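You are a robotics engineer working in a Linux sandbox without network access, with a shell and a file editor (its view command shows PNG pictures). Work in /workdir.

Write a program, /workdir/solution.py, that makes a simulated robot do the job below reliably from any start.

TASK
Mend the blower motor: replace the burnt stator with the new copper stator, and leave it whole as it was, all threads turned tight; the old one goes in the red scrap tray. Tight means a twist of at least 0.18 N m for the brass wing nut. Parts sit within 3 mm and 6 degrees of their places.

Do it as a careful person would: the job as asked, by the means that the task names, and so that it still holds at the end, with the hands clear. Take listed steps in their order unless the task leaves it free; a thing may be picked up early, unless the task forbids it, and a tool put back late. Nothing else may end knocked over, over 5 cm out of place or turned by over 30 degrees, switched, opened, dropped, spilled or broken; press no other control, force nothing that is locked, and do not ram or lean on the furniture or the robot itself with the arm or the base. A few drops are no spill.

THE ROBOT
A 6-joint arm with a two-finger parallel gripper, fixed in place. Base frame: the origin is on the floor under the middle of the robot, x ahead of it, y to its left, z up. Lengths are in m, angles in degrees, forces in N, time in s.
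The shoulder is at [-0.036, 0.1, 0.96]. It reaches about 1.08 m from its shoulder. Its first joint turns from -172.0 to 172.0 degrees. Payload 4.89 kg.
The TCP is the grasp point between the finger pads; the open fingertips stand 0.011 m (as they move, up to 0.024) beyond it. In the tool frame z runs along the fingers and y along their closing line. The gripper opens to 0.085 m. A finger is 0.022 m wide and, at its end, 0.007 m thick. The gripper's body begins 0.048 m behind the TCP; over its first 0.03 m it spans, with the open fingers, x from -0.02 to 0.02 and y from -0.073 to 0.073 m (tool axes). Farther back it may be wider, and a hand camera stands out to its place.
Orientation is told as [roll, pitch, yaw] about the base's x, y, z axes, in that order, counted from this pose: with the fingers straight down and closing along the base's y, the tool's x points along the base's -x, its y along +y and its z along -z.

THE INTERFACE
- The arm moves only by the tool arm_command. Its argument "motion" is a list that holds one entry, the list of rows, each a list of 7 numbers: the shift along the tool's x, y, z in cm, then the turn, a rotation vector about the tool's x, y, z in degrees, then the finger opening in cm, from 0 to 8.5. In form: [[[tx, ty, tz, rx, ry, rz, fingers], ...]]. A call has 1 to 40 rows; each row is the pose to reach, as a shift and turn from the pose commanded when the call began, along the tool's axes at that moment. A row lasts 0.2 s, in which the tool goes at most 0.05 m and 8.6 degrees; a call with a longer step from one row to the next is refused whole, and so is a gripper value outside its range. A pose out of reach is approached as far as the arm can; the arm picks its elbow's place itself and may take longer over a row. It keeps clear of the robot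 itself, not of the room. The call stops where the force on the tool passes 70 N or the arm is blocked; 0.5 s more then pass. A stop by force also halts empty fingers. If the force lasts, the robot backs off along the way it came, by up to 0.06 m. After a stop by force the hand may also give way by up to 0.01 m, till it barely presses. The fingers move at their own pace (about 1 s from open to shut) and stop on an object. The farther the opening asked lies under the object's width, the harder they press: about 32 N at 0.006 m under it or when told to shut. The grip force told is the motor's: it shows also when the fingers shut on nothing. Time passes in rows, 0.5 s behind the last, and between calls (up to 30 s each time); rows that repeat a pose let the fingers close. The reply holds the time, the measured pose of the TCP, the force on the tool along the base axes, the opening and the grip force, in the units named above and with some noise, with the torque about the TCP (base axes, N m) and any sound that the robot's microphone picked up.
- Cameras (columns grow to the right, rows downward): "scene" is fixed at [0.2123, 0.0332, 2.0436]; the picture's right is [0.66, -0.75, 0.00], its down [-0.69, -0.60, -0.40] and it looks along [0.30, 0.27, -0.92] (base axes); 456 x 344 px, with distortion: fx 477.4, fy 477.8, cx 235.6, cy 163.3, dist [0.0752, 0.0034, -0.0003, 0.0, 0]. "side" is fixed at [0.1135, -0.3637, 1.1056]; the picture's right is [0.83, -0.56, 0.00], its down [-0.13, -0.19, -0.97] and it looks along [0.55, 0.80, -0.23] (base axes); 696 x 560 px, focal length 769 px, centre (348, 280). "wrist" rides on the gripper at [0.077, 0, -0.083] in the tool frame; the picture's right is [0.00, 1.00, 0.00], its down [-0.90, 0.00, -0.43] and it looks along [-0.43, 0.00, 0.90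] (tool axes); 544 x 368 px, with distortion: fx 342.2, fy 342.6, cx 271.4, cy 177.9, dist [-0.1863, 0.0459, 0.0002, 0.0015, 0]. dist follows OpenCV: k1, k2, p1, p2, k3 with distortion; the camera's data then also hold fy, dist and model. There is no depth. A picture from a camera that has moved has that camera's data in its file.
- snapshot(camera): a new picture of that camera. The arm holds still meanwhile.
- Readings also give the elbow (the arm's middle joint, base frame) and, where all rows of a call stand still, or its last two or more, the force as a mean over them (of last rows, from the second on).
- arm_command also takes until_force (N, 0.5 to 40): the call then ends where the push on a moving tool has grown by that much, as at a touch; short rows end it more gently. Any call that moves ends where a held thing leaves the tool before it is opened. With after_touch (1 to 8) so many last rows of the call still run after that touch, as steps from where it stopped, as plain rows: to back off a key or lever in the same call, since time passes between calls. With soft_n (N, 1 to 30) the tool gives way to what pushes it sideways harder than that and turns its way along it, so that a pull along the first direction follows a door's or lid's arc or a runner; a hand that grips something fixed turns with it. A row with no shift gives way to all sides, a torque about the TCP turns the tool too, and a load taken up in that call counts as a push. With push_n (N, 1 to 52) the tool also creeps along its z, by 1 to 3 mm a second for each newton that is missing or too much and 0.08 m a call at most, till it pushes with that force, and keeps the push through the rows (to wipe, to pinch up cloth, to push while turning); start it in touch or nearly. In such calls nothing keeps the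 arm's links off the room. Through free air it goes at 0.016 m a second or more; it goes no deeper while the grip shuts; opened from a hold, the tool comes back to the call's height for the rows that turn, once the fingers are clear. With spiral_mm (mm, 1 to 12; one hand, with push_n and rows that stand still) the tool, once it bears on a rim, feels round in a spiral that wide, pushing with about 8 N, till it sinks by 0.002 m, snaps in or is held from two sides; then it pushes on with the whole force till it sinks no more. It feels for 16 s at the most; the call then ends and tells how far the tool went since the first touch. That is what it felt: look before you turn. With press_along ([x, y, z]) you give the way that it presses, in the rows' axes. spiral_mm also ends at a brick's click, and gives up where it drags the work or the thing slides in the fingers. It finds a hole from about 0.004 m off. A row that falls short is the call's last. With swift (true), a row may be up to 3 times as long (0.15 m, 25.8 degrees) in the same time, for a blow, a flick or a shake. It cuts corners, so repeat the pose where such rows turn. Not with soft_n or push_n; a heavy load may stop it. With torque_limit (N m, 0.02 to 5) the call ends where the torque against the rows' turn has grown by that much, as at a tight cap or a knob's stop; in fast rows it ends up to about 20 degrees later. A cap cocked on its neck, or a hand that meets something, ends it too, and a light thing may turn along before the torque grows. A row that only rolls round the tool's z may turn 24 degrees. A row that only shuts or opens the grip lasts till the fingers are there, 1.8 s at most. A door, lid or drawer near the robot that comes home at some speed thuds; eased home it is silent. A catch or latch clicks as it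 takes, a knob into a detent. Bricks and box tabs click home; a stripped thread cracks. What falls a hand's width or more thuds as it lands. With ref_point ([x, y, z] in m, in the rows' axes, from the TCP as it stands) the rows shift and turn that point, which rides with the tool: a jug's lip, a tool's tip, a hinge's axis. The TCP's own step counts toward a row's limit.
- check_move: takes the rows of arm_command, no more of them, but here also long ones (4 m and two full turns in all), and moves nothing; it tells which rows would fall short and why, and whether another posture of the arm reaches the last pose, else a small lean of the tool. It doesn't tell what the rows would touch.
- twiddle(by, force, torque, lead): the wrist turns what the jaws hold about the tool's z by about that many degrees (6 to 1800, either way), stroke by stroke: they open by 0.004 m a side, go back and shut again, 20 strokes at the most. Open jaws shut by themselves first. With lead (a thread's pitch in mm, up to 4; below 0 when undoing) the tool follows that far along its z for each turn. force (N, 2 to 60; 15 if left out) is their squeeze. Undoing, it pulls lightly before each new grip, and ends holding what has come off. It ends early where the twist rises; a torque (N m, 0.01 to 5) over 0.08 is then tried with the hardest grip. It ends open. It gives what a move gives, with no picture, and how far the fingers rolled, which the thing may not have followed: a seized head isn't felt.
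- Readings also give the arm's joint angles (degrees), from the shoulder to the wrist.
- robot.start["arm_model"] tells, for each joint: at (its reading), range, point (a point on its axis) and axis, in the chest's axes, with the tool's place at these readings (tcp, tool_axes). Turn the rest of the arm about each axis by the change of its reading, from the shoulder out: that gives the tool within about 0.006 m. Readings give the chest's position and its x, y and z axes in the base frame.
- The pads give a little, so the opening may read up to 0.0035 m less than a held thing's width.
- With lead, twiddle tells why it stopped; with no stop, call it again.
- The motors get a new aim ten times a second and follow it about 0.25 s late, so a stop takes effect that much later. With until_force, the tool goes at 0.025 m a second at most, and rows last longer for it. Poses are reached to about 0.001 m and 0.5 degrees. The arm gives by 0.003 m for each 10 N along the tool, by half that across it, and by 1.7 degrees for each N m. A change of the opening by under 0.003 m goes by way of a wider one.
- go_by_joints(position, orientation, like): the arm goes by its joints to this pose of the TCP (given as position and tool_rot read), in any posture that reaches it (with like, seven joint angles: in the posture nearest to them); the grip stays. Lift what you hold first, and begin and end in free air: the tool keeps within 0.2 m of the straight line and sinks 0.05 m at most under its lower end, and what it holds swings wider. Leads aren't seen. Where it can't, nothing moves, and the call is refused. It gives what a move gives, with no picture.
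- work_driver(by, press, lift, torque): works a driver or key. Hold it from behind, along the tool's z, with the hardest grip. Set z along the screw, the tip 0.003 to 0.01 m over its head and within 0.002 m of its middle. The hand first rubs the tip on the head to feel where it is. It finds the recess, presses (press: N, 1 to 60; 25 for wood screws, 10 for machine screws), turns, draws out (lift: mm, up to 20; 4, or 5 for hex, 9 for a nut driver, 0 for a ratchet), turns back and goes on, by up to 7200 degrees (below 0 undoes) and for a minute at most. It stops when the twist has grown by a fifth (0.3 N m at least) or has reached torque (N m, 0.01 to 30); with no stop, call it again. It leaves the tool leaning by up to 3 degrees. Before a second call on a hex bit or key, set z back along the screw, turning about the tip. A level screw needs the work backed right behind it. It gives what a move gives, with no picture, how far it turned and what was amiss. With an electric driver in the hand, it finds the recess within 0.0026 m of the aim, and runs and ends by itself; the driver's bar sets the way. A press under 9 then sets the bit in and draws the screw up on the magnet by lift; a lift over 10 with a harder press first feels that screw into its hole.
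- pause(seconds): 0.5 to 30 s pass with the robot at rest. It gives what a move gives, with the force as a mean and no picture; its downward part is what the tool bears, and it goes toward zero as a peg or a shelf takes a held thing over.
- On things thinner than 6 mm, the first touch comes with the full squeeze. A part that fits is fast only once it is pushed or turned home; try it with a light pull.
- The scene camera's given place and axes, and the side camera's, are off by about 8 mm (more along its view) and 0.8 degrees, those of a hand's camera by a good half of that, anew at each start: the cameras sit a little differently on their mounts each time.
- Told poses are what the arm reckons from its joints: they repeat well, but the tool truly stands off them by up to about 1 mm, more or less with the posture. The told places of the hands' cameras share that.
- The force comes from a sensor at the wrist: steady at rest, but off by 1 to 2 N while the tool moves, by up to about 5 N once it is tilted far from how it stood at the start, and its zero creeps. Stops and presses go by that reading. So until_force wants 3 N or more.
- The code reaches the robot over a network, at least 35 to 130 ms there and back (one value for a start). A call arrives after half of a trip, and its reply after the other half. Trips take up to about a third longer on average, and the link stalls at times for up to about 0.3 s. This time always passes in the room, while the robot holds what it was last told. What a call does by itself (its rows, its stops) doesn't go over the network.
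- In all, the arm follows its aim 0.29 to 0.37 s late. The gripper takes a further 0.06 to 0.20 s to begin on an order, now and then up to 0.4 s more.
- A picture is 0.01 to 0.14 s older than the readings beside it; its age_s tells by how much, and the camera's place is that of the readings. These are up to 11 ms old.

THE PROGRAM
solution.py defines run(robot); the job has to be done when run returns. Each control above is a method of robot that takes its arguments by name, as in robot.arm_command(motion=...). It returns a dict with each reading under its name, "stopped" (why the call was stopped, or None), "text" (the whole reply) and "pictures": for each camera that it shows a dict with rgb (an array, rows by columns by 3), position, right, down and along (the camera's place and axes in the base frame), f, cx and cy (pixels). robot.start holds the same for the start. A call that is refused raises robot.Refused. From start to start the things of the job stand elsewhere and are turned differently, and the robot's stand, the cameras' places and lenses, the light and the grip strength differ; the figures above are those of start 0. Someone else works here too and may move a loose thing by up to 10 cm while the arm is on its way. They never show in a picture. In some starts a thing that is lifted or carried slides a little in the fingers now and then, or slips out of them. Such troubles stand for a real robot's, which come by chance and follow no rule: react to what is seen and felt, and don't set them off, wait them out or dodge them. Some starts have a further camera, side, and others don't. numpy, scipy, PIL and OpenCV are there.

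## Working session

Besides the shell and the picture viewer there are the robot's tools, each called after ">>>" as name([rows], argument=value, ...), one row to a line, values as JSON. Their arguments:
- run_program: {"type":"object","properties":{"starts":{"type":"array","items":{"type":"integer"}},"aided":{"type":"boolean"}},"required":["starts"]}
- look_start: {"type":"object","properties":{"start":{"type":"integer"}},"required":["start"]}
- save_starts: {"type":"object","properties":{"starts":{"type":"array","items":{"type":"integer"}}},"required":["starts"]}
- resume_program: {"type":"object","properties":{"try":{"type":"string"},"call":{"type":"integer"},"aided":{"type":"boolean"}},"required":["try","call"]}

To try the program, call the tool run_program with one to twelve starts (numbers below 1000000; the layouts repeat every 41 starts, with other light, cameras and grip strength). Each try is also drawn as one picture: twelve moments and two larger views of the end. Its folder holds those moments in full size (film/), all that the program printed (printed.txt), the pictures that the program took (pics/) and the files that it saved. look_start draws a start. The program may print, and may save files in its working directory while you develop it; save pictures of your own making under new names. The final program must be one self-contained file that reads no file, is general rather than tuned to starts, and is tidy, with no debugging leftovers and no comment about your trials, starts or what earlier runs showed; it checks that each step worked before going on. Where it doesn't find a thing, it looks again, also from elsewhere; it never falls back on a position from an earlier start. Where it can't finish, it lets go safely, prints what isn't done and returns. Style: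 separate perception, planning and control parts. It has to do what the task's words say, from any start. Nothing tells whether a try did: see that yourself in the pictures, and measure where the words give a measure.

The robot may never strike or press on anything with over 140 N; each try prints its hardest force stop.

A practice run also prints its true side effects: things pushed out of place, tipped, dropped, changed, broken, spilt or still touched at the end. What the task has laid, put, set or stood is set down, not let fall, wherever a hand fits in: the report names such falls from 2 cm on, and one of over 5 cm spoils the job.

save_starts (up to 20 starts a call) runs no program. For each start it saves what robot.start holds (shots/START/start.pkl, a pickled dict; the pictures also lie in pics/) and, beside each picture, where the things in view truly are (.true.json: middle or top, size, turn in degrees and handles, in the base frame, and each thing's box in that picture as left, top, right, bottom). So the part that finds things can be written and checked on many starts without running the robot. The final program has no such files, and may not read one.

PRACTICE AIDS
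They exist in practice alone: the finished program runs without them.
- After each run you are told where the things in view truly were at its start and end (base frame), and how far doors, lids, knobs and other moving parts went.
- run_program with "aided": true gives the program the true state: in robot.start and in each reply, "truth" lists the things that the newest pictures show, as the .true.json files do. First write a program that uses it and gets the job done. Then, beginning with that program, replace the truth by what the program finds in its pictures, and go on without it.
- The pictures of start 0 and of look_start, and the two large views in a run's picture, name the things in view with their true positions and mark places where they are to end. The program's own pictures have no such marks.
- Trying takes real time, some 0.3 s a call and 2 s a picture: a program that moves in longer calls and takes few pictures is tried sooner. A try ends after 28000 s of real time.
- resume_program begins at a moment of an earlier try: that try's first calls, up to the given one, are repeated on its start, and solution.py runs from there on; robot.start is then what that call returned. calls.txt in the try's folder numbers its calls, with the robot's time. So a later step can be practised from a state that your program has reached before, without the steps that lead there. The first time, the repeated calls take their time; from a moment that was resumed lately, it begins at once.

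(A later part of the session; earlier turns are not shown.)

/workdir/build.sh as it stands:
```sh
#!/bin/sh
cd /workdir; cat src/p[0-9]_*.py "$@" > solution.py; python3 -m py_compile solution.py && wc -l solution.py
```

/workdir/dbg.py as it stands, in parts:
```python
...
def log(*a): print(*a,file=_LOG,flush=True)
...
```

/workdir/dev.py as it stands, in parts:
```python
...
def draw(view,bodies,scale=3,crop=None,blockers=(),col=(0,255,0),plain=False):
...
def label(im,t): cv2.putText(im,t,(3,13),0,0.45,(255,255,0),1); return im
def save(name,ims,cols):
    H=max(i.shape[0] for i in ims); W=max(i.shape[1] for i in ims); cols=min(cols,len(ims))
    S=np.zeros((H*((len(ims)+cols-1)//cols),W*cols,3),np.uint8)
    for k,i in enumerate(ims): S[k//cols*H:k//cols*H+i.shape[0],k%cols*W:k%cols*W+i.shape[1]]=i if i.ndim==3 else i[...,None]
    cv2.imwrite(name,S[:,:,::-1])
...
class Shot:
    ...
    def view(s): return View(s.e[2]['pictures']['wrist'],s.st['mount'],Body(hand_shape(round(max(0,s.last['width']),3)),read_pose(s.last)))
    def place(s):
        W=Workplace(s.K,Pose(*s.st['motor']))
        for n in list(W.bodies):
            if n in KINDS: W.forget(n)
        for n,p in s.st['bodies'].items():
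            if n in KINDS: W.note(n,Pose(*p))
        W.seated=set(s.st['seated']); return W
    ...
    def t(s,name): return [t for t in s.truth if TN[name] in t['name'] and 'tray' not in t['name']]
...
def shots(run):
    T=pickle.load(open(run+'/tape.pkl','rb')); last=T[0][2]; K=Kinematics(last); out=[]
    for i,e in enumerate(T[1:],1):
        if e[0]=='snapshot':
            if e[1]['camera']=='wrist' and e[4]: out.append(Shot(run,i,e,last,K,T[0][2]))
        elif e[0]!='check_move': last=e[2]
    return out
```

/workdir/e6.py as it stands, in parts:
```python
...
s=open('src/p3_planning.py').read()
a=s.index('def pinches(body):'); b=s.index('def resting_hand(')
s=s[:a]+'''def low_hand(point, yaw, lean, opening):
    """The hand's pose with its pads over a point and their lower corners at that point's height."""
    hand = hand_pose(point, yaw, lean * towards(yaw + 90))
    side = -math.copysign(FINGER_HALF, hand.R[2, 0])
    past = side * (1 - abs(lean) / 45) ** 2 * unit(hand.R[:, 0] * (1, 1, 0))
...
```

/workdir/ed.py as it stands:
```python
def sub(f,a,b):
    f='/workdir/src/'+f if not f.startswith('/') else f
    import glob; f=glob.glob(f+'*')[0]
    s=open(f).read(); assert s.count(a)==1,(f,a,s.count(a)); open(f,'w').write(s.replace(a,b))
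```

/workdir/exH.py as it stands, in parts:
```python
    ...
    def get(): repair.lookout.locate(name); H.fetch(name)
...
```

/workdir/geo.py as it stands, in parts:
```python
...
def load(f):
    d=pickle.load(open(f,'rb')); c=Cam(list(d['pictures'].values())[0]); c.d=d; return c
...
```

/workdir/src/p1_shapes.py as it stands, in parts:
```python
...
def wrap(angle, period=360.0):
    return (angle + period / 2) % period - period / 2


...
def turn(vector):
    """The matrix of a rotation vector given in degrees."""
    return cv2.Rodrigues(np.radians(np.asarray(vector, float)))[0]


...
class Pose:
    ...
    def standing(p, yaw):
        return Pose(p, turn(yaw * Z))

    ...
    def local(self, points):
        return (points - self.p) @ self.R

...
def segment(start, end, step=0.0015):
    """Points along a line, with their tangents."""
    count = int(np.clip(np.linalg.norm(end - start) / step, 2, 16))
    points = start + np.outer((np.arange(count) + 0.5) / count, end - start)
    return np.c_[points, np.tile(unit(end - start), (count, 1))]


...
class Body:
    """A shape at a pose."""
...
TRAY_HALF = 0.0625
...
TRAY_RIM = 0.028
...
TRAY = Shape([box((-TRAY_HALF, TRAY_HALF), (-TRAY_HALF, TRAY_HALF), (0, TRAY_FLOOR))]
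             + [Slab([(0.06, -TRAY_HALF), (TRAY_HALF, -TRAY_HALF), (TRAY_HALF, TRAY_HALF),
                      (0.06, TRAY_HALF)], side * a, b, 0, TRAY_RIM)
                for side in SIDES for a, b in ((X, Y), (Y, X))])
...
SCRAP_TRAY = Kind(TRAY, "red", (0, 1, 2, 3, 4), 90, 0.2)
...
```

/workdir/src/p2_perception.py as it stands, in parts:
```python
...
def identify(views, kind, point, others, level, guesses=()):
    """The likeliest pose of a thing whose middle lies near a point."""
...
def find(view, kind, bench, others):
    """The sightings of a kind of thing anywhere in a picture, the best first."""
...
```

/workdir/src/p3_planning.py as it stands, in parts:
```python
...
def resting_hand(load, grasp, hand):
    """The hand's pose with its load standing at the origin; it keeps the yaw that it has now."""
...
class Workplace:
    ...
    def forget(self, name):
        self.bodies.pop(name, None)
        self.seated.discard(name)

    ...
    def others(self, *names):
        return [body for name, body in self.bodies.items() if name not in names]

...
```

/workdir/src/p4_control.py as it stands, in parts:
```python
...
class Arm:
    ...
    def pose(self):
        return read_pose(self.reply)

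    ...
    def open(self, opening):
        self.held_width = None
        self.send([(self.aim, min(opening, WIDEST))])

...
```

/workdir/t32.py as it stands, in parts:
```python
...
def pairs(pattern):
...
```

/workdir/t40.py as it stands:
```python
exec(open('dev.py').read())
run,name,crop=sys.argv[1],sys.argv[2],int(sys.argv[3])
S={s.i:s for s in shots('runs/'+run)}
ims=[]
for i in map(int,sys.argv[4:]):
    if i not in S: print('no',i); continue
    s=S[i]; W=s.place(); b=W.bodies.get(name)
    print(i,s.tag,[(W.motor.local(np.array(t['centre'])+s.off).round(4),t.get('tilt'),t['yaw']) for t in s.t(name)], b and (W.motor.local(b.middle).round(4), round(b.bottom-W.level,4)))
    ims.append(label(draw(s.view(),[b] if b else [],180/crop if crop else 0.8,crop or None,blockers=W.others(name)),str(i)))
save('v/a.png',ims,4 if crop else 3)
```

```bash
cd /workdir; awk '/^  33[0-9] /{f=1} /^  352 /{f=0} f' runs/030_start0/log.txt | cut -c1-190; python3 t40.py 030_start0 'end shield' 0 331 333 336 346 348 350; cat runs/030_start0/printed.txt | tail -20
```

```text
  330 t814 examine.go.move 14  0.5504 0.2999 0.8782 | 0.2 -0.1 77.8 F -0.2 -0.4 0.4 Tz 0.0 w 0.0852 0.1  
  331 snap wrist get.locate.examine
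IDENT 331 end shield ov 0.82 ed 0.69 err [-0.4  0.6  0.2] tilt 179/180 dyaw -0.0
  332 t822 pick.go.move 14  0.5314 0.3091 0.7982 | 0.8 -34.0 24.7 F 1.3 -1.4 1.6 Tz 0.14 w 0.0852 0.1  
  333 snap wrist pick_anyhow.pick.confirm
JUDGE 333 end shield ov 0.81 ed 0.50 err [0.3 1.3 0.2] tilt 179/180 dyaw 0.7
  334 t823 pick_anyhow.pick.move 1  0.5324 0.3097 0.7981 | 0.8 -34.0 25.2 F 1.1 -1.5 1.1 Tz 0.15 w 0.0852 0.2  
  335 t826 pick_anyhow.pick.feel 10 until=4 0.5529 0.3203 0.7644 | 0.8 -34.0 25.3 F 1.5 -0.5 1.9 Tz 0.12 w 0.0852 0.0  
  336 snap wrist pick_anyhow.pick.confirm
JUDGE 336 end shield ov 0.72 ed 0.46 err [0.5 1.6 0.2] tilt 179/180 dyaw 0.9
  337 t827 pick_anyhow.pick.move 2  0.5528 0.3202 0.7644 | 0.8 -34.0 25.3 F 1.5 -0.5 2.2 Tz 0.1 w 0.0852 0.0  
  338 t828 take.grip.open 1  0.5527 0.3202 0.7647 | 0.8 -34.0 25.2 F 1.5 -0.66 2.58 Tz 0.11 w 0.0808 26.2  
TOOK end shield lean 34 in part 147 w 0.0808/0.0804
  339 t831 pick.lift.feel 13 until=20 0.5261 0.3059 0.8094 | 0.8 -34.0 25.3 F 1.1 -0.8 -0.3 Tz 0.12 w 0.0808 25.9  
  340 t833 carry.go.move 3  0.526 0.3062 0.8307 | 0.8 -34.0 25.3 F 1.0 -0.9 -0.2 Tz 0.11 w 0.0808 26.4  
  341 t837 carry.go.move 18  0.5497 0.3101 0.8305 | -0.1 55.0 -4.2 F -0.5 -0.3 -1.3 Tz -0.01 w 0.0808 26.3  
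  342 t840 park.set_down.feel 10 until=3 0.5495 0.3103 0.7904 | -0.1 55.0 -4.2 F 0.1 -0.3 -1.2 Tz 0.01 w 0.0808 26.3  
  343 t843 park.set_down.feel 10 until=3 0.5494 0.3099 0.7829 | -0.2 55.0 -4.3 F 0.7 -0.2 -0.5 Tz 0.07 w 0.0808 25.9 stopped in row 10: the force on the tool changed by as much as was asked;
  344 t844 set_down.let_go.open 1  0.5493 0.3099 0.7828 | -0.2 55.0 -4.3 F 0.43 -0.02 -0.57 Tz 0.08 w 0.0852 0.1  
  345 t847 set_down.let_go.move 10  0.6288 0.3039 0.8385 | -0.2 55.0 -4.3 F -0.2 -0.6 -0.2 Tz 0.0 w 0.0852 0.0  
  346 t851 examine.go.move 20  0.5355 0.2894 0.9047 | 0.3 0.1 77.7 F 0.7 -0.8 0.3 Tz 0.0 w 0.0852 0.1  
  347 snap wrist fetch.locate.examine
  348 t855 examine.go.move 14  0.5193 0.3147 0.9043 | -0.1 0.0 -11.9 F 0.5 -1.6 0.2 Tz -0.01 w 0.0852 0.0  
  349 snap wrist fetch.locate.examine
IDENT 349 end shield ov 0.05 ed 0.07 err [-313.7  -44.5  753.1] tilt 19/180 dyaw -63.6
IDENT 349 end shield ov 0.17 ed 0.48 err [-352.3  -31.2  751.7] tilt 84/180 dyaw -32.4
  350 t867 look_at.go.move 9  0.486 0.2754 0.9691 | 0.1 -0.2 32.9 F 0.3 -0.4 -0.4 Tz -0.01 w 0.0852 0.0  
  351 snap wrist fetch.locate.look_at
FIND end shield ov 0.99 ed 0.54 err [  7.9  28.6 767.2] tilt 42/180 dyaw 17.5; ov 0.79 ed 0.61 err [-267.8 -274.7  759.3] tilt 64/180 dyaw -84.4;
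331 get.locate.examine [(array([ 0.11 , -0.125,  0.019]), 180, 160.0)] (array([ 0.1093, -0.1252,  0.0196]), np.float64(-0.0004))
333 pick_anyhow.pick.confirm [(array([ 0.11 , -0.125,  0.019]), 180, 160.0)] (array([ 0.1094, -0.1249,  0.0199]), np.float64(0.0001))
336 pick_anyhow.pick.confirm [(array([ 0.11 , -0.125,  0.019]), 180, 160.0)] (array([ 0.1087, -0.1242,  0.0199]), np.float64(0.0001))
no 346
no 348
no 350
failed end shield the end shield cannot be found
calls 568 t 1456.6 cpu 357
```

View /workdir/v/a.png

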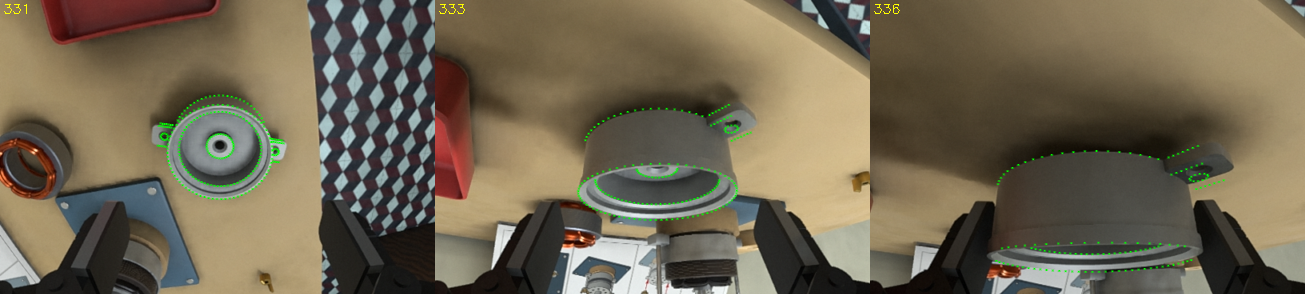

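```bash
cd /workdir; python3 - <<'E'
from ed import sub
sub('p3','''        down = resting_hand(load, grasp, hand)
        for spot in spots[np.argsort(cost)]:
            for yaw in sorted(range(-180, 180, 30), key=abs):
''','''        down = resting_hand(load, grasp, hand)
        rolling = np.cross((down @ load.pose).axis, Z)
        yaws = sorted(range(-180, 180, 30),
                      key=lambda yaw: abs(yaw) + 400 * abs(turn(yaw * Z) @ rolling @ self.motor.R[:, 1]))
        for spot in spots[np.argsort(cost)]:
            for yaw in yaws:
''')
sub('p3','''        """The hand's pose for standing its load as upright as it can, near by and out of the way."""
''','''        """The hand's pose for standing its load as upright as it can, near by and out of the way.

        A part that is laid on its side is turned so that it would roll along the bench's edge.
        """
''')
E
cat > t45.py <<'E'
exec(open('dev.py').read())
import re
for run in sorted(glob.glob('runs/'+sys.argv[1])):
    L=open(run+'/log.txt').read(); S=None
    for m in re.finditer(r'^STUCK (\d+) the (.*) cannot be found',L,re.M):
        S=S or shots(run); ss=[s for s in S if s.i<=int(m[1]) and s.t(m[2])]; s=ss[-1]; W=s.place()
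        print(run,m[1],m[2],s.i,[(W.motor.local(np.array(t['centre'])).round(3),t.get('tilt')) for t in s.t(m[2])])
E
python3 t45.py '030*'
```

```text
runs/030_start0 429 end shield 429 [(array([ 0.104,  0.127, -0.715]), 180)]
runs/030_start12 388 end shield 388 [(array([ 0.303, -0.444, -0.715]), 0)]
runs/030_start2 440 new stator 440 [(array([-0.802, -3.914, -0.698]), 90)]
runs/030_start22 401 end shield 401 [(array([-0.059, -0.369, -0.716]), 180)]
runs/030_start5 373 end shield 373 [(array([0.119, 0.108, 0.045]), 60)]
runs/030_start5 544 old stator 544 [(array([-0.903, -1.23 , -0.716]), 180)]
runs/030_start8 439 new stator 439 [(array([ 0.497, -1.72 , -0.715]), 180)]
runs/030_start8 551 old stator 551 [(array([-0.084, -0.776, -0.715]), 0)]
runs/030_start9 345 end shield 345 [(array([ 0.372,  0.112, -0.715]), 180)]
runs/030_start9 631 old stator 631 [(array([-0.933, -1.117, -0.698]), 90)]
```

```bash
cd /workdir; ./build.sh dbg.py
```

```text
2173 solution.py
```

>>> run_program(starts=[41,42,44,45,48,49,50,52,55,56,57,62], aided=true)

```text
start 41: the program ran to its end; ended at 1046 s after 555 calls; force stops 0; side effects: none; picture: runs/031_start41/film.png
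truly, at the start (base frame, m): new copper stator middle [0.73, 0.301, 0.754], turned -39.0 degrees; motor rotor middle [0.68, 0.43, 0.818], turned -90.0 degrees; motor end shield middle [0.68, 0.43, 0.821], turned -90.0 degrees; brass wing nut middle [0.68, 0.477, 0.837], turned -90.0 degrees; brass wing nut middle [0.68, 0.383, 0.837], turned -90.0 degrees; burnt stator middle [0.68, 0.43, 0.797], turned -90.0 degrees; motor scrap top [0.59, 0.155, 0.739], turned -94.0 degrees; green lead middle [0.58, -0.065, 0.738]; green plug middle [0.677, -0.039, 0.741], turned -90.0 degrees; green plug middle [0.677, -0.091, 0.741], turned -90.0 degrees; red plug middle [0.677, -0.179, 0.741], turned -90.0 degrees; red lead middle [0.579, -0.205, 0.738]; red plug middle [0.677, -0.231, 0.741], turned -90.0 degrees; red scrap tray middle [0.59, 0.155, 0.749], turned -94.0 degrees
truly, at the end (base frame, m): new copper stator middle [0.68, 0.43, 0.797], turned -1.0 degrees; motor rotor middle [0.68, 0.43, 0.818], turned -90.0 degrees; motor end shield middle [0.68, 0.43, 0.821], turned -90.0 degrees; brass wing nut middle [0.68, 0.477, 0.837], turned 49.0 degrees; brass wing nut middle [0.68, 0.383, 0.837], turned -141.0 degrees; burnt stator middle [0.592, 0.156, 0.758], turned -124.0 degrees; motor scrap top [0.59, 0.155, 0.739], turned -94.0 degrees; blower motor leaflet middle [0.938, 0.429, 0.868], turned -92.0 degrees; rotor block middle [0.765, 0.595, 0.747], turned -90.0 degrees; red scrap tray middle [0.59, 0.155, 0.749], turned -94.0 degrees
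fit the new stator: the part slipped out of the fingers; starting the step again
Done: the new stator is in, both nuts are tight and the old stator is in the tray.
calls 555 t 1046.3 cpu 22

start 42: the program ran to its end; ended at 1037 s after 554 calls; force stops 0; side effects: none; picture: runs/031_start42/film.png
truly, at the start (base frame, m): new copper stator middle [0.784, 0.445, 0.754], turned -54.0 degrees; motor rotor middle [0.672, 0.502, 0.818], turned -45.0 degrees; motor end shield middle [0.672, 0.502, 0.821], turned -45.0 degrees; brass wing nut middle [0.639, 0.535, 0.837], turned -45.0 degrees; brass wing nut middle [0.705, 0.469, 0.837], turned -45.0 degrees; burnt stator middle [0.672, 0.502, 0.797], turned -45.0 degrees; motor scrap top [0.732, 0.28, 0.739], turned -59.0 degrees
truly, at the end (base frame, m): new copper stator middle [0.672, 0.502, 0.797], turned -46.0 degrees; motor rotor middle [0.672, 0.502, 0.818], turned -45.0 degrees; motor end shield middle [0.672, 0.502, 0.821], turned -45.0 degrees; brass wing nut middle [0.639, 0.535, 0.837], turned 53.0 degrees; brass wing nut middle [0.705, 0.469, 0.837], turned -140.0 degrees; burnt stator middle [0.732, 0.28, 0.758], turned -44.0 degrees; motor scrap top [0.732, 0.28, 0.739], turned -59.0 degrees; blower motor leaflet middle [0.87, 0.659, 0.868], turned -46.0 degrees; rotor block middle [0.615, 0.679, 0.747], turned -45.0 degrees; red scrap tray middle [0.732, 0.28, 0.749], turned -59.0 degrees
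fit the new stator: the new stator is not where it was; starting the step again
Done: the new stator is in, both nuts are tight and the old stator is in the tray.
calls 554 t 1036.8 cpu 22

start 44: the program ran to its end; ended at 1070 s after 583 calls; force stops 0; side effects: none; picture: runs/031_start44/film.png
truly, at the start (base frame, m): new copper stator middle [0.771, 0.366, 0.754], turned -65.0 degrees; motor rotor middle [0.73, 0.48, 0.818], turned -90.0 degrees; motor end shield middle [0.73, 0.48, 0.821], turned -90.0 degrees; brass wing nut middle [0.73, 0.527, 0.837], turned -90.0 degrees; brass wing nut middle [0.73, 0.433, 0.837], turned -90.0 degrees; burnt stator middle [0.73, 0.48, 0.797], turned -90.0 degrees; motor scrap top [0.695, 0.205, 0.739], turned -117.0 degrees
truly, at the end (base frame, m): new copper stator middle [0.73, 0.48, 0.797], turned 0.0 degrees; motor rotor middle [0.73, 0.48, 0.818], turned -90.0 degrees; motor end shield middle [0.73, 0.48, 0.821], turned -90.0 degrees; brass wing nut middle [0.73, 0.527, 0.837], turned 51.0 degrees; brass wing nut middle [0.73, 0.433, 0.837], turned -138.0 degrees; burnt stator middle [0.699, 0.205, 0.758], turned -117.0 degrees; motor scrap top [0.695, 0.205, 0.739], turned -117.0 degrees; blower motor leaflet middle [0.969, 0.557, 0.868], turned -90.0 degrees; rotor block middle [0.815, 0.645, 0.747], turned -90.0 degrees; red scrap tray middle [0.695, 0.205, 0.749], turned -117.0 degrees
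check the finished work: the old stator is not in the tray; starting the step again
Done: the new stator is in, both nuts are tight and the old stator is in the tray.
calls 583 t 1070.1 cpu 24

start 45: the program ran to its end; ended at 1014 s after 559 calls; force stops 0; side effects: none; picture: runs/031_start45/film.png
truly, at the start (base frame, m): new copper stator middle [0.743, 0.347, 0.754], turned -145.0 degrees; motor rotor middle [0.68, 0.48, 0.818], turned -90.0 degrees; motor end shield middle [0.68, 0.48, 0.821], turned -90.0 degrees; brass wing nut middle [0.68, 0.527, 0.837], turned -90.0 degrees; brass wing nut middle [0.68, 0.433, 0.837], turned -90.0 degrees; burnt stator middle [0.68, 0.48, 0.797], turned -90.0 degrees; motor scrap top [0.623, 0.196, 0.739], turned -88.0 degrees; red scrap tray middle [0.623, 0.196, 0.749], turned -88.0 degrees
truly, at the end (base frame, m): new copper stator middle [0.68, 0.48, 0.797], turned -133.0 degrees; motor rotor middle [0.68, 0.48, 0.818], turned -90.0 degrees; motor end shield middle [0.68, 0.48, 0.821], turned -90.0 degrees; brass wing nut middle [0.68, 0.527, 0.837], turned -130.0 degrees; brass wing nut middle [0.68, 0.433, 0.837], turned 42.0 degrees; burnt stator middle [0.626, 0.196, 0.758], turned -117.0 degrees; motor scrap top [0.623, 0.196, 0.739], turned -88.0 degrees; blower motor leaflet middle [0.936, 0.55, 0.868], turned -88.0 degrees; rotor block middle [0.765, 0.645, 0.747], turned -90.0 degrees; red scrap tray middle [0.623, 0.196, 0.749], turned -88.0 degrees
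fit the new stator: the new stator is not where it was; starting the step again
Done: the new stator is in, both nuts are tight and the old stator is in the tray.
calls 559 t 1014.0 cpu 22

start 48: the program ran to its end; ended at 1010 s after 550 calls; force stops 0; side effects: none; picture: runs/031_start48/film.png
truly, at the start (base frame, m): new copper stator middle [0.902, -0.041, 0.754], turned 106.0 degrees; motor rotor middle [0.83, 0.08, 0.818], turned -90.0 degrees; motor end shield middle [0.83, 0.08, 0.821], turned -90.0 degrees; brass wing nut middle [0.83, 0.127, 0.837], turned -90.0 degrees; brass wing nut middle [0.83, 0.033, 0.837], turned -90.0 degrees; burnt stator middle [0.83, 0.08, 0.797], turned -90.0 degrees; motor scrap top [0.751, -0.181, 0.739], turned -79.0 degrees; red scrap tray middle [0.751, -0.181, 0.749], turned -79.0 degrees
truly, at the end (base frame, m): new copper stator middle [0.83, 0.08, 0.797], turned 89.0 degrees; motor rotor middle [0.83, 0.08, 0.818], turned -90.0 degrees; motor end shield middle [0.83, 0.08, 0.821], turned -90.0 degrees; brass wing nut middle [0.83, 0.127, 0.837], turned 19.0 degrees; brass wing nut middle [0.83, 0.033, 0.837], turned -173.0 degrees; burnt stator middle [0.754, -0.187, 0.758], turned -93.0 degrees; motor scrap top [0.751, -0.181, 0.739], turned -79.0 degrees; blower motor leaflet middle [1.085, 0.046, 0.868], turned -91.0 degrees; rotor block middle [0.915, 0.245, 0.747], turned -90.0 degrees; red scrap tray middle [0.751, -0.181, 0.749], turned -79.0 degrees
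Done: the new stator is in, both nuts are tight and the old stator is in the tray.
calls 550 t 1010.3 cpu 19

start 49: the program ran to its end; ended at 1056 s after 547 calls; force stops 0; side effects: none; picture: runs/031_start49/film.png
truly, at the start (base frame, m): new copper stator middle [0.638, 0.517, 0.754], turned -153.0 degrees; motor rotor middle [0.68, 0.63, 0.818], turned -90.0 degrees; motor end shield middle [0.68, 0.63, 0.821], turned -90.0 degrees; brass wing nut middle [0.68, 0.677, 0.837], turned -90.0 degrees; brass wing nut middle [0.68, 0.583, 0.837], turned -90.0 degrees; burnt stator middle [0.68, 0.63, 0.797], turned -90.0 degrees; motor scrap top [0.605, 0.345, 0.739], turned -89.0 degrees
truly, at the end (base frame, m): new copper stator middle [0.68, 0.629, 0.797], turned -131.0 degrees; motor rotor middle [0.68, 0.63, 0.818], turned -90.0 degrees; motor end shield middle [0.68, 0.63, 0.821], turned -90.0 degrees; brass wing nut middle [0.68, 0.677, 0.837], turned 58.0 degrees; brass wing nut middle [0.68, 0.583, 0.837], turned -123.0 degrees; burnt stator middle [0.608, 0.345, 0.758], turned -103.0 degrees; motor scrap top [0.605, 0.345, 0.739], turned -89.0 degrees; blower motor leaflet middle [0.941, 0.617, 0.868], turned -89.0 degrees; rotor block middle [0.765, 0.795, 0.747], turned -90.0 degrees; red scrap tray middle [0.605, 0.345, 0.749], turned -89.0 degrees
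Done: the new stator is in, both nuts are tight and the old stator is in the tray.
calls 547 t 1056.2 cpu 21

start 50: the program ran to its end; ended at 1043 s after 546 calls; force stops 0; side effects: none; picture: runs/031_start50/film.png
truly, at the start (base frame, m): new copper stator middle [0.776, 0.473, 0.754], turned -109.0 degrees; motor rotor middle [0.68, 0.48, 0.818], turned -90.0 degrees; motor end shield middle [0.68, 0.48, 0.821], turned -90.0 degrees; brass wing nut middle [0.68, 0.527, 0.837], turned -90.0 degrees; brass wing nut middle [0.68, 0.433, 0.837], turned -90.0 degrees; burnt stator middle [0.68, 0.48, 0.797], turned -90.0 degrees; motor scrap top [0.609, 0.188, 0.739], turned -84.0 degrees; red scrap tray middle [0.609, 0.188, 0.749], turned -84.0 degrees; green plug middle [0.677, 0.011, 0.741], turned -90.0 degrees; green lead middle [0.58, -0.015, 0.738]; green plug middle [0.677, -0.041, 0.741], turned -90.0 degrees
truly, at the end (base frame, m): new copper stator middle [0.68, 0.48, 0.797], turned -90.0 degrees; motor rotor middle [0.68, 0.48, 0.818], turned -90.0 degrees; motor end shield middle [0.68, 0.48, 0.821], turned -90.0 degrees; brass wing nut middle [0.68, 0.527, 0.837], turned 52.0 degrees; brass wing nut middle [0.68, 0.433, 0.837], turned -140.0 degrees; burnt stator middle [0.609, 0.189, 0.758], turned -113.0 degrees; motor scrap top [0.609, 0.188, 0.739], turned -84.0 degrees; rotor block middle [0.765, 0.645, 0.747], turned -90.0 degrees; blower motor leaflet middle [0.94, 0.405, 0.868], turned -88.0 degrees; red scrap tray middle [0.609, 0.188, 0.749], turned -84.0 degrees
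Done: the new stator is in, both nuts are tight and the old stator is in the tray.
calls 546 t 1042.6 cpu 21

start 52: the program ran to its end; ended at 1040 s after 572 calls; force stops 0; side effects: none; picture: runs/031_start52/film.png
truly, at the start (base frame, m): new copper stator middle [0.761, 0.523, 0.754], turned -158.0 degrees; motor rotor middle [0.68, 0.63, 0.818], turned -90.0 degrees; motor end shield middle [0.68, 0.63, 0.821], turned -90.0 degrees; brass wing nut middle [0.68, 0.677, 0.837], turned -90.0 degrees; brass wing nut middle [0.68, 0.583, 0.837], turned -90.0 degrees; burnt stator middle [0.68, 0.63, 0.797], turned -90.0 degrees; motor scrap top [0.739, 0.346, 0.739], turned 176.0 degrees
truly, at the end (base frame, m): new copper stator middle [0.681, 0.63, 0.797], turned -133.0 degrees; motor rotor middle [0.68, 0.63, 0.818], turned -90.0 degrees; motor end shield middle [0.681, 0.63, 0.821], turned -90.0 degrees; brass wing nut middle [0.68, 0.677, 0.837], turned -137.0 degrees; brass wing nut middle [0.68, 0.583, 0.837], turned -131.0 degrees; burnt stator middle [0.742, 0.346, 0.758], turned -109.0 degrees; motor scrap top [0.739, 0.346, 0.739], turned 176.0 degrees; blower motor leaflet middle [0.94, 0.597, 0.868], turned -89.0 degrees; rotor block middle [0.765, 0.795, 0.747], turned -90.0 degrees; red scrap tray middle [0.739, 0.346, 0.749], turned 176.0 degrees
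screw the right nut on: the right nut is not where it was; starting the step again
Done: the new stator is in, both nuts are tight and the old stator is in the tray.
calls 572 t 1040.0 cpu 23

start 55: the program ran to its end; ended at 1008 s after 545 calls; force stops 0; side effects: none; picture: runs/031_start55/film.png
truly, at the start (base frame, m): new copper stator middle [0.657, 0.438, 0.754], turned -54.0 degrees; motor rotor middle [0.73, 0.58, 0.818], turned -90.0 degrees; motor end shield middle [0.73, 0.58, 0.821], turned -90.0 degrees; brass wing nut middle [0.73, 0.627, 0.837], turned -90.0 degrees; brass wing nut middle [0.73, 0.533, 0.837], turned -90.0 degrees; burnt stator middle [0.73, 0.58, 0.797], turned -90.0 degrees; motor scrap top [0.738, 0.294, 0.739], turned -84.0 degrees
truly, at the end (base frame, m): new copper stator middle [0.73, 0.58, 0.797], turned -44.0 degrees; motor rotor middle [0.73, 0.58, 0.818], turned -90.0 degrees; motor end shield middle [0.73, 0.58, 0.821], turned -90.0 degrees; brass wing nut middle [0.73, 0.627, 0.837], turned -122.0 degrees; brass wing nut middle [0.73, 0.533, 0.837], turned -133.0 degrees; burnt stator middle [0.74, 0.295, 0.758], turned -113.0 degrees; motor scrap top [0.738, 0.294, 0.739], turned -84.0 degrees; blower motor leaflet middle [0.968, 0.577, 0.868], turned -91.0 degrees; rotor block middle [0.815, 0.745, 0.747], turned -90.0 degrees; red scrap tray middle [0.738, 0.294, 0.749], turned -84.0 degrees
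Done: the new stator is in, both nuts are tight and the old stator is in the tray.
calls 545 t 1008.3 cpu 20

start 56: the program ran to its end; ended at 1009 s after 548 calls; force stops 0; side effects: none; picture: runs/031_start56/film.png
truly, at the start (base frame, m): new copper stator middle [0.799, -0.362, 0.754], turned 147.0 degrees; motor rotor middle [0.714, -0.318, 0.818], turned -135.0 degrees; motor end shield middle [0.714, -0.318, 0.821], turned -135.0 degrees; brass wing nut middle [0.747, -0.285, 0.837], turned -135.0 degrees; brass wing nut middle [0.681, -0.351, 0.837], turned -135.0 degrees; burnt stator middle [0.714, -0.318, 0.797], turned -135.0 degrees; motor scrap top [0.547, -0.506, 0.739], turned -158.0 degrees; red scrap tray middle [0.547, -0.506, 0.749], turned -158.0 degrees; green lead middle [0.293, -0.597, 0.738]; green plug middle [0.381, -0.648, 0.741], turned -135.0 degrees
truly, at the end (base frame, m): new copper stator middle [0.715, -0.318, 0.797], turned 137.0 degrees; motor rotor middle [0.714, -0.318, 0.818], turned -135.0 degrees; motor end shield middle [0.714, -0.319, 0.821], turned -135.0 degrees; brass wing nut middle [0.747, -0.285, 0.837], turned -11.0 degrees; brass wing nut middle [0.681, -0.351, 0.837], turned 152.0 degrees; burnt stator middle [0.548, -0.509, 0.758], turned -173.0 degrees; motor scrap top [0.547, -0.506, 0.739], turned -158.0 degrees; blower motor leaflet middle [0.891, -0.501, 0.868], turned -133.0 degrees; rotor block middle [0.891, -0.261, 0.747], turned -135.0 degrees; red scrap tray middle [0.547, -0.506, 0.749], turned -158.0 degrees
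Done: the new stator is in, both nuts are tight and the old stator is in the tray.
calls 548 t 1009.0 cpu 23

start 57: the program ran to its end; ended at 1014 s after 546 calls; force stops 0; side effects: none; picture: runs/031_start57/film.png
truly, at the start (base frame, m): new copper stator middle [0.71, -0.386, 0.754], turned -44.0 degrees; motor rotor middle [0.644, -0.318, 0.818], turned -135.0 degrees; motor end shield middle [0.644, -0.318, 0.821], turned -135.0 degrees; brass wing nut middle [0.677, -0.285, 0.837], turned -135.0 degrees; brass wing nut middle [0.61, -0.351, 0.837], turned -135.0 degrees; burnt stator middle [0.644, -0.318, 0.797], turned -135.0 degrees; motor scrap top [0.458, -0.409, 0.739], turned 103.0 degrees; red scrap tray middle [0.458, -0.409, 0.749], turned 103.0 degrees
truly, at the end (base frame, m): new copper stator middle [0.643, -0.318, 0.797], turned -45.0 degrees; motor rotor middle [0.643, -0.318, 0.818], turned -135.0 degrees; motor end shield middle [0.643, -0.318, 0.821], turned -135.0 degrees; brass wing nut middle [0.677, -0.285, 0.837], turned -16.0 degrees; brass wing nut middle [0.61, -0.351, 0.837], turned 149.0 degrees; burnt stator middle [0.46, -0.412, 0.758], turned 178.0 degrees; motor scrap top [0.458, -0.409, 0.739], turned 103.0 degrees; blower motor leaflet middle [0.804, -0.514, 0.868], turned -135.0 degrees; rotor block middle [0.82, -0.261, 0.747], turned -135.0 degrees; red scrap tray middle [0.458, -0.409, 0.749], turned 103.0 degrees
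Done: the new stator is in, both nuts are tight and the old stator is in the tray.
calls 546 t 1013.9 cpu 20

start 62: the program ran to its end; ended at 1064 s after 550 calls; force stops 0; side effects: none; picture: runs/031_start62/film.png
truly, at the start (base frame, m): new copper stator middle [0.748, 0.444, 0.754], turned 122.0 degrees; motor rotor middle [0.73, 0.58, 0.818], turned -90.0 degrees; motor end shield middle [0.73, 0.58, 0.821], turned -90.0 degrees; brass wing nut middle [0.73, 0.627, 0.837], turned -90.0 degrees; brass wing nut middle [0.73, 0.533, 0.837], turned -90.0 degrees; burnt stator middle [0.73, 0.58, 0.797], turned -90.0 degrees; motor scrap top [0.721, 0.289, 0.739], turned -85.0 degrees
truly, at the end (base frame, m): new copper stator middle [0.73, 0.58, 0.797], turned 136.0 degrees; motor rotor middle [0.73, 0.58, 0.818], turned -90.0 degrees; motor end shield middle [0.73, 0.58, 0.821], turned -90.0 degrees; brass wing nut middle [0.73, 0.627, 0.837], turned 61.0 degrees; brass wing nut middle [0.73, 0.533, 0.837], turned -137.0 degrees; burnt stator middle [0.724, 0.29, 0.758], turned -100.0 degrees; motor scrap top [0.721, 0.289, 0.739], turned -85.0 degrees; blower motor leaflet middle [0.975, 0.505, 0.868], turned -89.0 degrees; rotor block middle [0.815, 0.745, 0.747], turned -90.0 degrees; red scrap tray middle [0.721, 0.289, 0.749], turned -85.0 degrees
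Done: the new stator is in, both nuts are tight and the old stator is in the tray.
calls 550 t 1064.4 cpu 20
```

```bash
cd /workdir; grep -v '^  ' runs/031_start44/log.txt | awk '/STEP check/{f=1} f' | cut -c1-200; grep -v '^  ' runs/031_start44/log.txt | awk '/STEP put the old/{f=1} /STEP fit the new/{f=0} f' | cut -c1-200; grep -h -E 'UPSET|PRESS|SPIRAL' runs/031*/log.txt | cut -c1-100 | sort | uniq -c | sort -k2 | head -60
```

```text
STEP check the finished work call 526 t 977.7
IDENT 530 tray ov 0.81 ed 0.45 err [ 4.1 -0.4  4.5] tilt 0/None dyaw 0.0
IDENT 534 old stator ov 0.68 ed 0.64 err [ 0.1 -0.2 -0.7] tilt 0/0 dyaw -14.9
IDENT 538 tray ov 0.80 ed 0.43 err [ 4.1 -0.4  4.1] tilt 0/None dyaw 0.2
IDENT 542 old stator ov 0.68 ed 0.63 err [ 0.2 -0.2 -0.7] tilt 0/0 dyaw -15.5
JUDGE 544 old stator ov 0.65 ed 0.50 err [-0.1 -0.5 -0.7] tilt 0/0 dyaw -15.5
JUDGE 547 old stator ov 0.63 ed 0.49 err [ 0.1 -0.4 -0.7] tilt 0/0 dyaw -15.5
TOOK old stator lean 0 in part 0 w 0.0728/0.0730
JUDGE 552 tray ov 0.90 ed 0.47 err [ 3.3 -0.5  4.1] tilt 0/None dyaw 0.3
IDENT 560 old stator ov 0.68 ed 0.64 err [ 0.3 -0.2 -0.9] tilt 0/0 dyaw -14.5
UPSET 560 the old stator is not in the tray
IDENT 566 tray ov 0.81 ed 0.41 err [ 4.3 -0.7  3.9] tilt 0/None dyaw 0.1
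FIND tray ov 0.82 ed 0.39 err [ 5.1  2.7 -0.1] tilt 0/0 dyaw -2.8;
IDENT 572 tray ov 0.79 ed 0.31 err [ 2.7 -0.7 -0.1] tilt 0/0 dyaw -1.5
IDENT 576 old stator ov 0.68 ed 0.62 err [ 0.4 -0.2 -0.9] tilt 0/0 dyaw -15.7
IDENT 580 end shield ov 0.87 ed 0.80 err [ 0.6 -0.1  0.5] tilt 0/0 dyaw 0.4
STEP put the old stator in the tray call 116 t 314.4
IDENT 120 tray ov 0.92 ed 0.35 err [ 4.1 -0.2 -3.2] tilt 0/0 dyaw -1.3
TOOK old stator lean 0 in part 0 w 0.0613/0.0620
JUDGE 127 tray ov 0.91 ed 0.48 err [ 3.1 -0.1 -3.2] tilt 0/0 dyaw -0.2
IDENT 135 old stator ov 0.68 ed 0.63 err [ 0.2 -0.2 -0.8] tilt 0/0 dyaw -18.0
      4 PRESS end shield -0.06
      3 PRESS end shield -0.16
      2 PRESS end shield 0.04
      3 PRESS end shield 0.14
      4 PRESS new stator -0.08
      1 PRESS new stator -0.18
      3 PRESS new stator -0.28
      4 PRESS new stator 0.02
      1 SPIRAL 5.2 : [-0.0002, -0.0001, 0.0]
      1 UPSET 142 the new stator is not where it was
      1 UPSET 145 the part slipped out of the fingers
      1 UPSET 150 the new stator is not where it was
      1 UPSET 183 the right nut is not where it was
      1 UPSET 560 the old stator is not in the tray
```

```bash
cd /workdir; cat > t46.py <<'E'
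exec(open('dev.py').read())
S={s.i:s for s in shots('runs/031_start44')}
ims=[]
for i in (118,120,528,530):
    s=S[i]; t=[t for t in S[120].truth if 'red scrap' in t['name']][0]; print(t)
    P=Pose.standing(np.r_[t['centre'][:2],0.735]+s.off,t['yaw'])
    ims.append(label(draw(s.view(),[Body(TRAY,P)],1.7),str(i)))
save('v/a.png',ims,2)
E
python3 t46.py
```

```text
{'name': 'red scrap tray', 'centre': [0.695, 0.205, 0.749], 'size': [0.125, 0.125, 0.028], 'yaw': -117.0, 'tilt': 0, 'foot_top_z': [0.735, 0.763]}
{'name': 'red scrap tray', 'centre': [0.695, 0.205, 0.749], 'size': [0.125, 0.125, 0.028], 'yaw': -117.0, 'tilt': 0, 'foot_top_z': [0.735, 0.763]}
{'name': 'red scrap tray', 'centre': [0.695, 0.205, 0.749], 'size': [0.125, 0.125, 0.028], 'yaw': -117.0, 'tilt': 0, 'foot_top_z': [0.735, 0.763]}
{'name': 'red scrap tray', 'centre': [0.695, 0.205, 0.749], 'size': [0.125, 0.125, 0.028], 'yaw': -117.0, 'tilt': 0, 'foot_top_z': [0.735, 0.763]}
```

View /workdir/v/a.png

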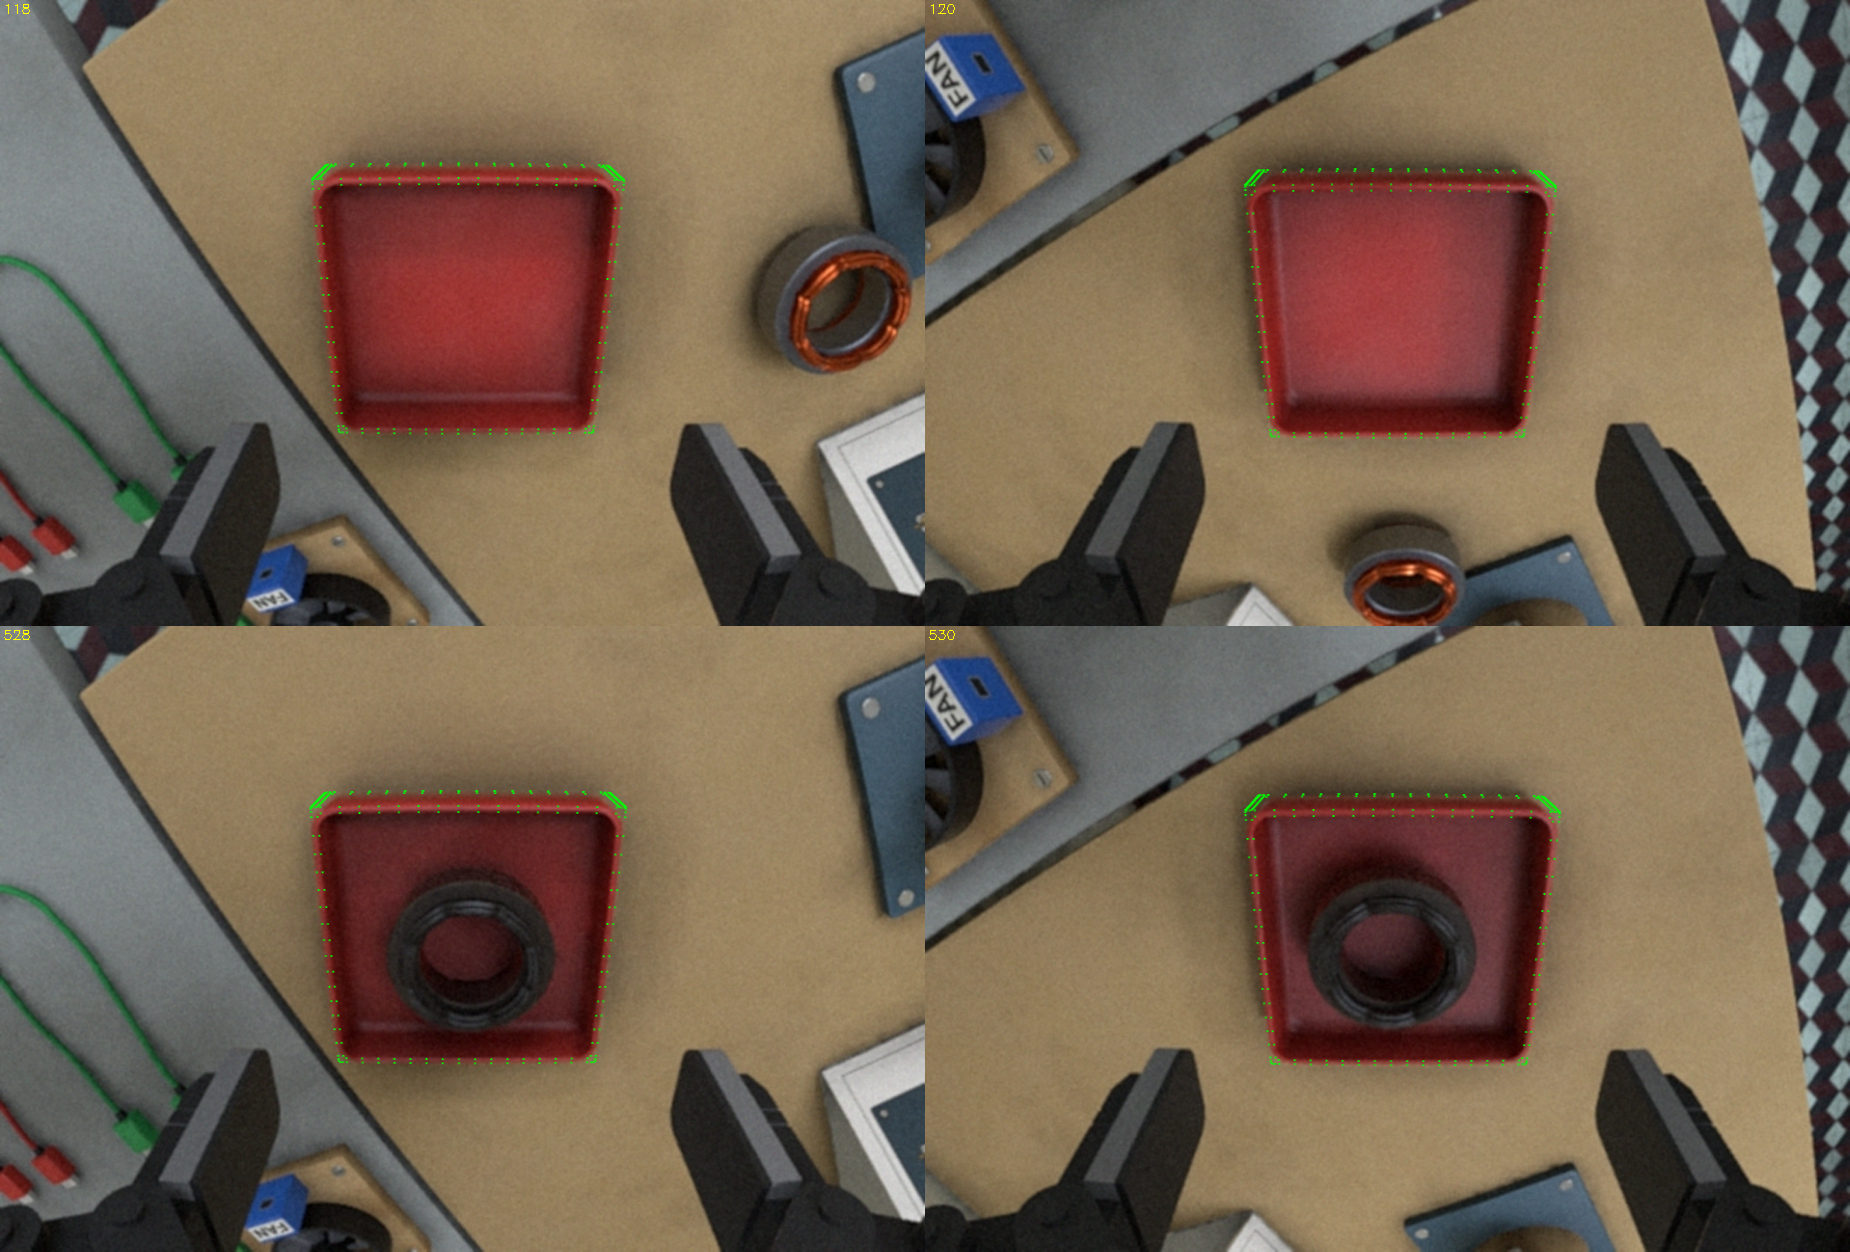

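```bash
cd /workdir; python3 - <<'E'
from ed import sub
sub('p1','''                for side in SIDES for a, b in ((X, Y), (Y, X))])
''','''                for side in SIDES for a, b in ((X, Y), (Y, X))],
             [segment(*(side * half * a + end * 0.052 * b + TRAY_RIM * Z for end in SIDES))
              for side in SIDES for a, b in ((X, Y), (Y, X)) for half in (0.06, TRAY_HALF)])
''')
sub('p2','''    on_bench = abs(pose.p[2] - level) < 0.002
''','''    on_bench = abs(pose.p[2] - level) < 0.002 or not kind.tilts
''')
E
cat > t47.py <<'E'
exec(open('t32.py').read().split("if __name__")[0])
from multiprocessing import Pool
def job(run):
    out=[]
    S=shots(run); T=[t for s in S for t in s.truth if 'red scrap' in t['name']][-1]
    for a,b,name,W in pairs(run[5:]):
        if name!='tray': continue
        kind=SCRAP_TRAY; noted=W.bodies[name]; W.forget(name); views=[a.view(),b.view()]
        seen=identify(views,kind,noted.middle,W.others(),W.level,[noted.pose])
        out.append([*((seen.pose@TRAY.middle-b.off-T['centre'])*1000),wrap(seen.pose.yaw-T['yaw'],90),seen.overlap,seen.edges])
    s=[s for s in S if 'survey.look_at' in s.tag][0]; W=s.place(); r=find(s.view(),SCRAP_TRAY,W,W.others())
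    T=[t for s in S for t in s.truth if 'red scrap' in t['name']][0]
    f=[[*((x.pose@TRAY.middle-s.off-T['centre'])*1000),wrap(x.pose.yaw-T['yaw'],90),x.overlap,x.edges] for x in r[:1]]
    return run,np.array(out),np.array(f)
if __name__=='__main__':
    for run,o,f in Pool(2).imap(job,sorted(glob.glob('runs/031*'))): print(run[-7:],*[x.round(2) for x in o],'find',f.round(2))
E
OMP_NUM_THREADS=1 python3 t47.py
```

```text
start41 [-0.01 -0.07  0.   -0.3   0.93  0.83] [-0.13 -0.02  0.   -0.25  0.77  0.86] find [[-0.41 -0.03  0.   -0.24  0.95  0.71]]
start42 [ 0.1  -0.27  0.   -0.26  0.93  0.82] [ 0.24 -0.26  0.   -0.25  0.83  0.83] find [[-0.18 -0.32  0.   -0.19  0.93  0.64]]
start44 [-0.67 -0.15  0.    0.14  0.95  0.81] [-0.55 -0.14  0.    0.18  0.81  0.87] [-0.7  -0.25  0.    0.13  0.8   0.83] [-0.48 -0.46  0.    0.15  0.8   0.85] [-0.82 -0.3   0.    0.11  0.81  0.88] find [[0.49 0.02 0.   0.12 0.94 0.72]]
start45 [-0.51  0.26  0.    0.13  0.92  0.85] [-0.52  0.36  0.    0.08  0.76  0.84] find [[-0.66  0.2   0.    0.15  0.94  0.66]]
start48 [ 0.11 -0.    0.   -0.24  0.95  0.84] [-0.09  0.03  0.   -0.23  0.84  0.88] find [[ 0.02 -0.39  0.   -0.21  0.92  0.65]]
start49 [-0.23 -0.2   0.    0.37  0.92  0.7 ] [-0.33 -0.22  0.    0.38  0.75  0.75] find [[ 2.08 -0.58  0.    0.15  0.94  0.52]]
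start50 [-0.31  0.25  0.   -0.08  0.94  0.82] [-0.43  0.29  0.   -0.09  0.78  0.87] find [[-0.38 -0.28  0.   -0.17  0.92  0.61]]
start52 [-0.75 -0.36  0.   -0.02  0.95  0.78] [-0.8  -0.49  0.   -0.09  0.87  0.84] find [[ 0.42 -0.1   0.   -0.15  0.92  0.76]]
start55 [-0.43  0.4   0.    0.47  0.94  0.77] [-0.4   0.59  0.    0.39  0.78  0.81] find [[-0.4   0.9   0.    0.46  0.93  0.76]]
start56 [0.08 0.37 0.   0.1  0.96 0.87] [0.06 0.29 0.   0.12 0.88 0.9 ] find [[ 1.54 -2.22  0.    0.03  0.93  0.54]]
start57 [ 0.69  0.48  0.   -0.52  0.95  0.83] [ 0.65  0.51  0.   -0.44  0.89  0.88] find [[ 0.71  0.04  0.   -0.35  0.94  0.81]]
start62 [ 0.12  0.43  0.   -0.24  0.94  0.77] [ 0.08  0.44  0.   -0.29  0.8   0.8 ] find [[ 0.09 -1.65  0.   -0.32  0.92  0.62]]
```

```bash
cd /workdir; python3 - <<'E'
from ed import sub
sub('p1','90, 0.2)','90, 0.3)')
E
cp -r src src_bak6; cat drops.py; ./build.sh dbg.py exG.py
```

```text
exec(open('dev.py').read())
import re
def drops(run):
    L=open(run+'/log.txt').read(); S=shots(run); out=[]
    for m in re.finditer(r'^DROP (\d+) (.*?) (lift|carry) at \[(.*?)\]',L,re.M):
        n=int(m[1]); name=m[2]; at=np.array(m[4].split(),float); res=None
        for s in S:
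            if s.i>n and s.t(name):
                M=Pose(*s.st['motor']); ts=s.t(name)
                if 'nut' in name:
                    other=s.st['bodies'].get([k for k in NUTS if k!=name][0])
                    ts=[t for t in ts if other is None or apart(np.array(t['centre']),other[0])>0.012]
                    if not ts: continue
                res=(M.local(np.array(ts[0]['centre'])).round(3),ts[0].get('tilt')); break
        out.append((n,name,m[3],at,res,s.i))
    return out
if __name__=='__main__':
  rows=[]
  for run in sorted(glob.glob('runs/%s_*'%sys.argv[1])):
    for n,name,how,at,res,i in drops(run): rows.append((name.split()[-1],run.split('start')[1],n,how[0],(at*1000).astype(int).tolist(),res and ((res[0]*1000).astype(int).tolist(),res[1])))
  for r in sorted(rows): print(*r)
2212 solution.py
```

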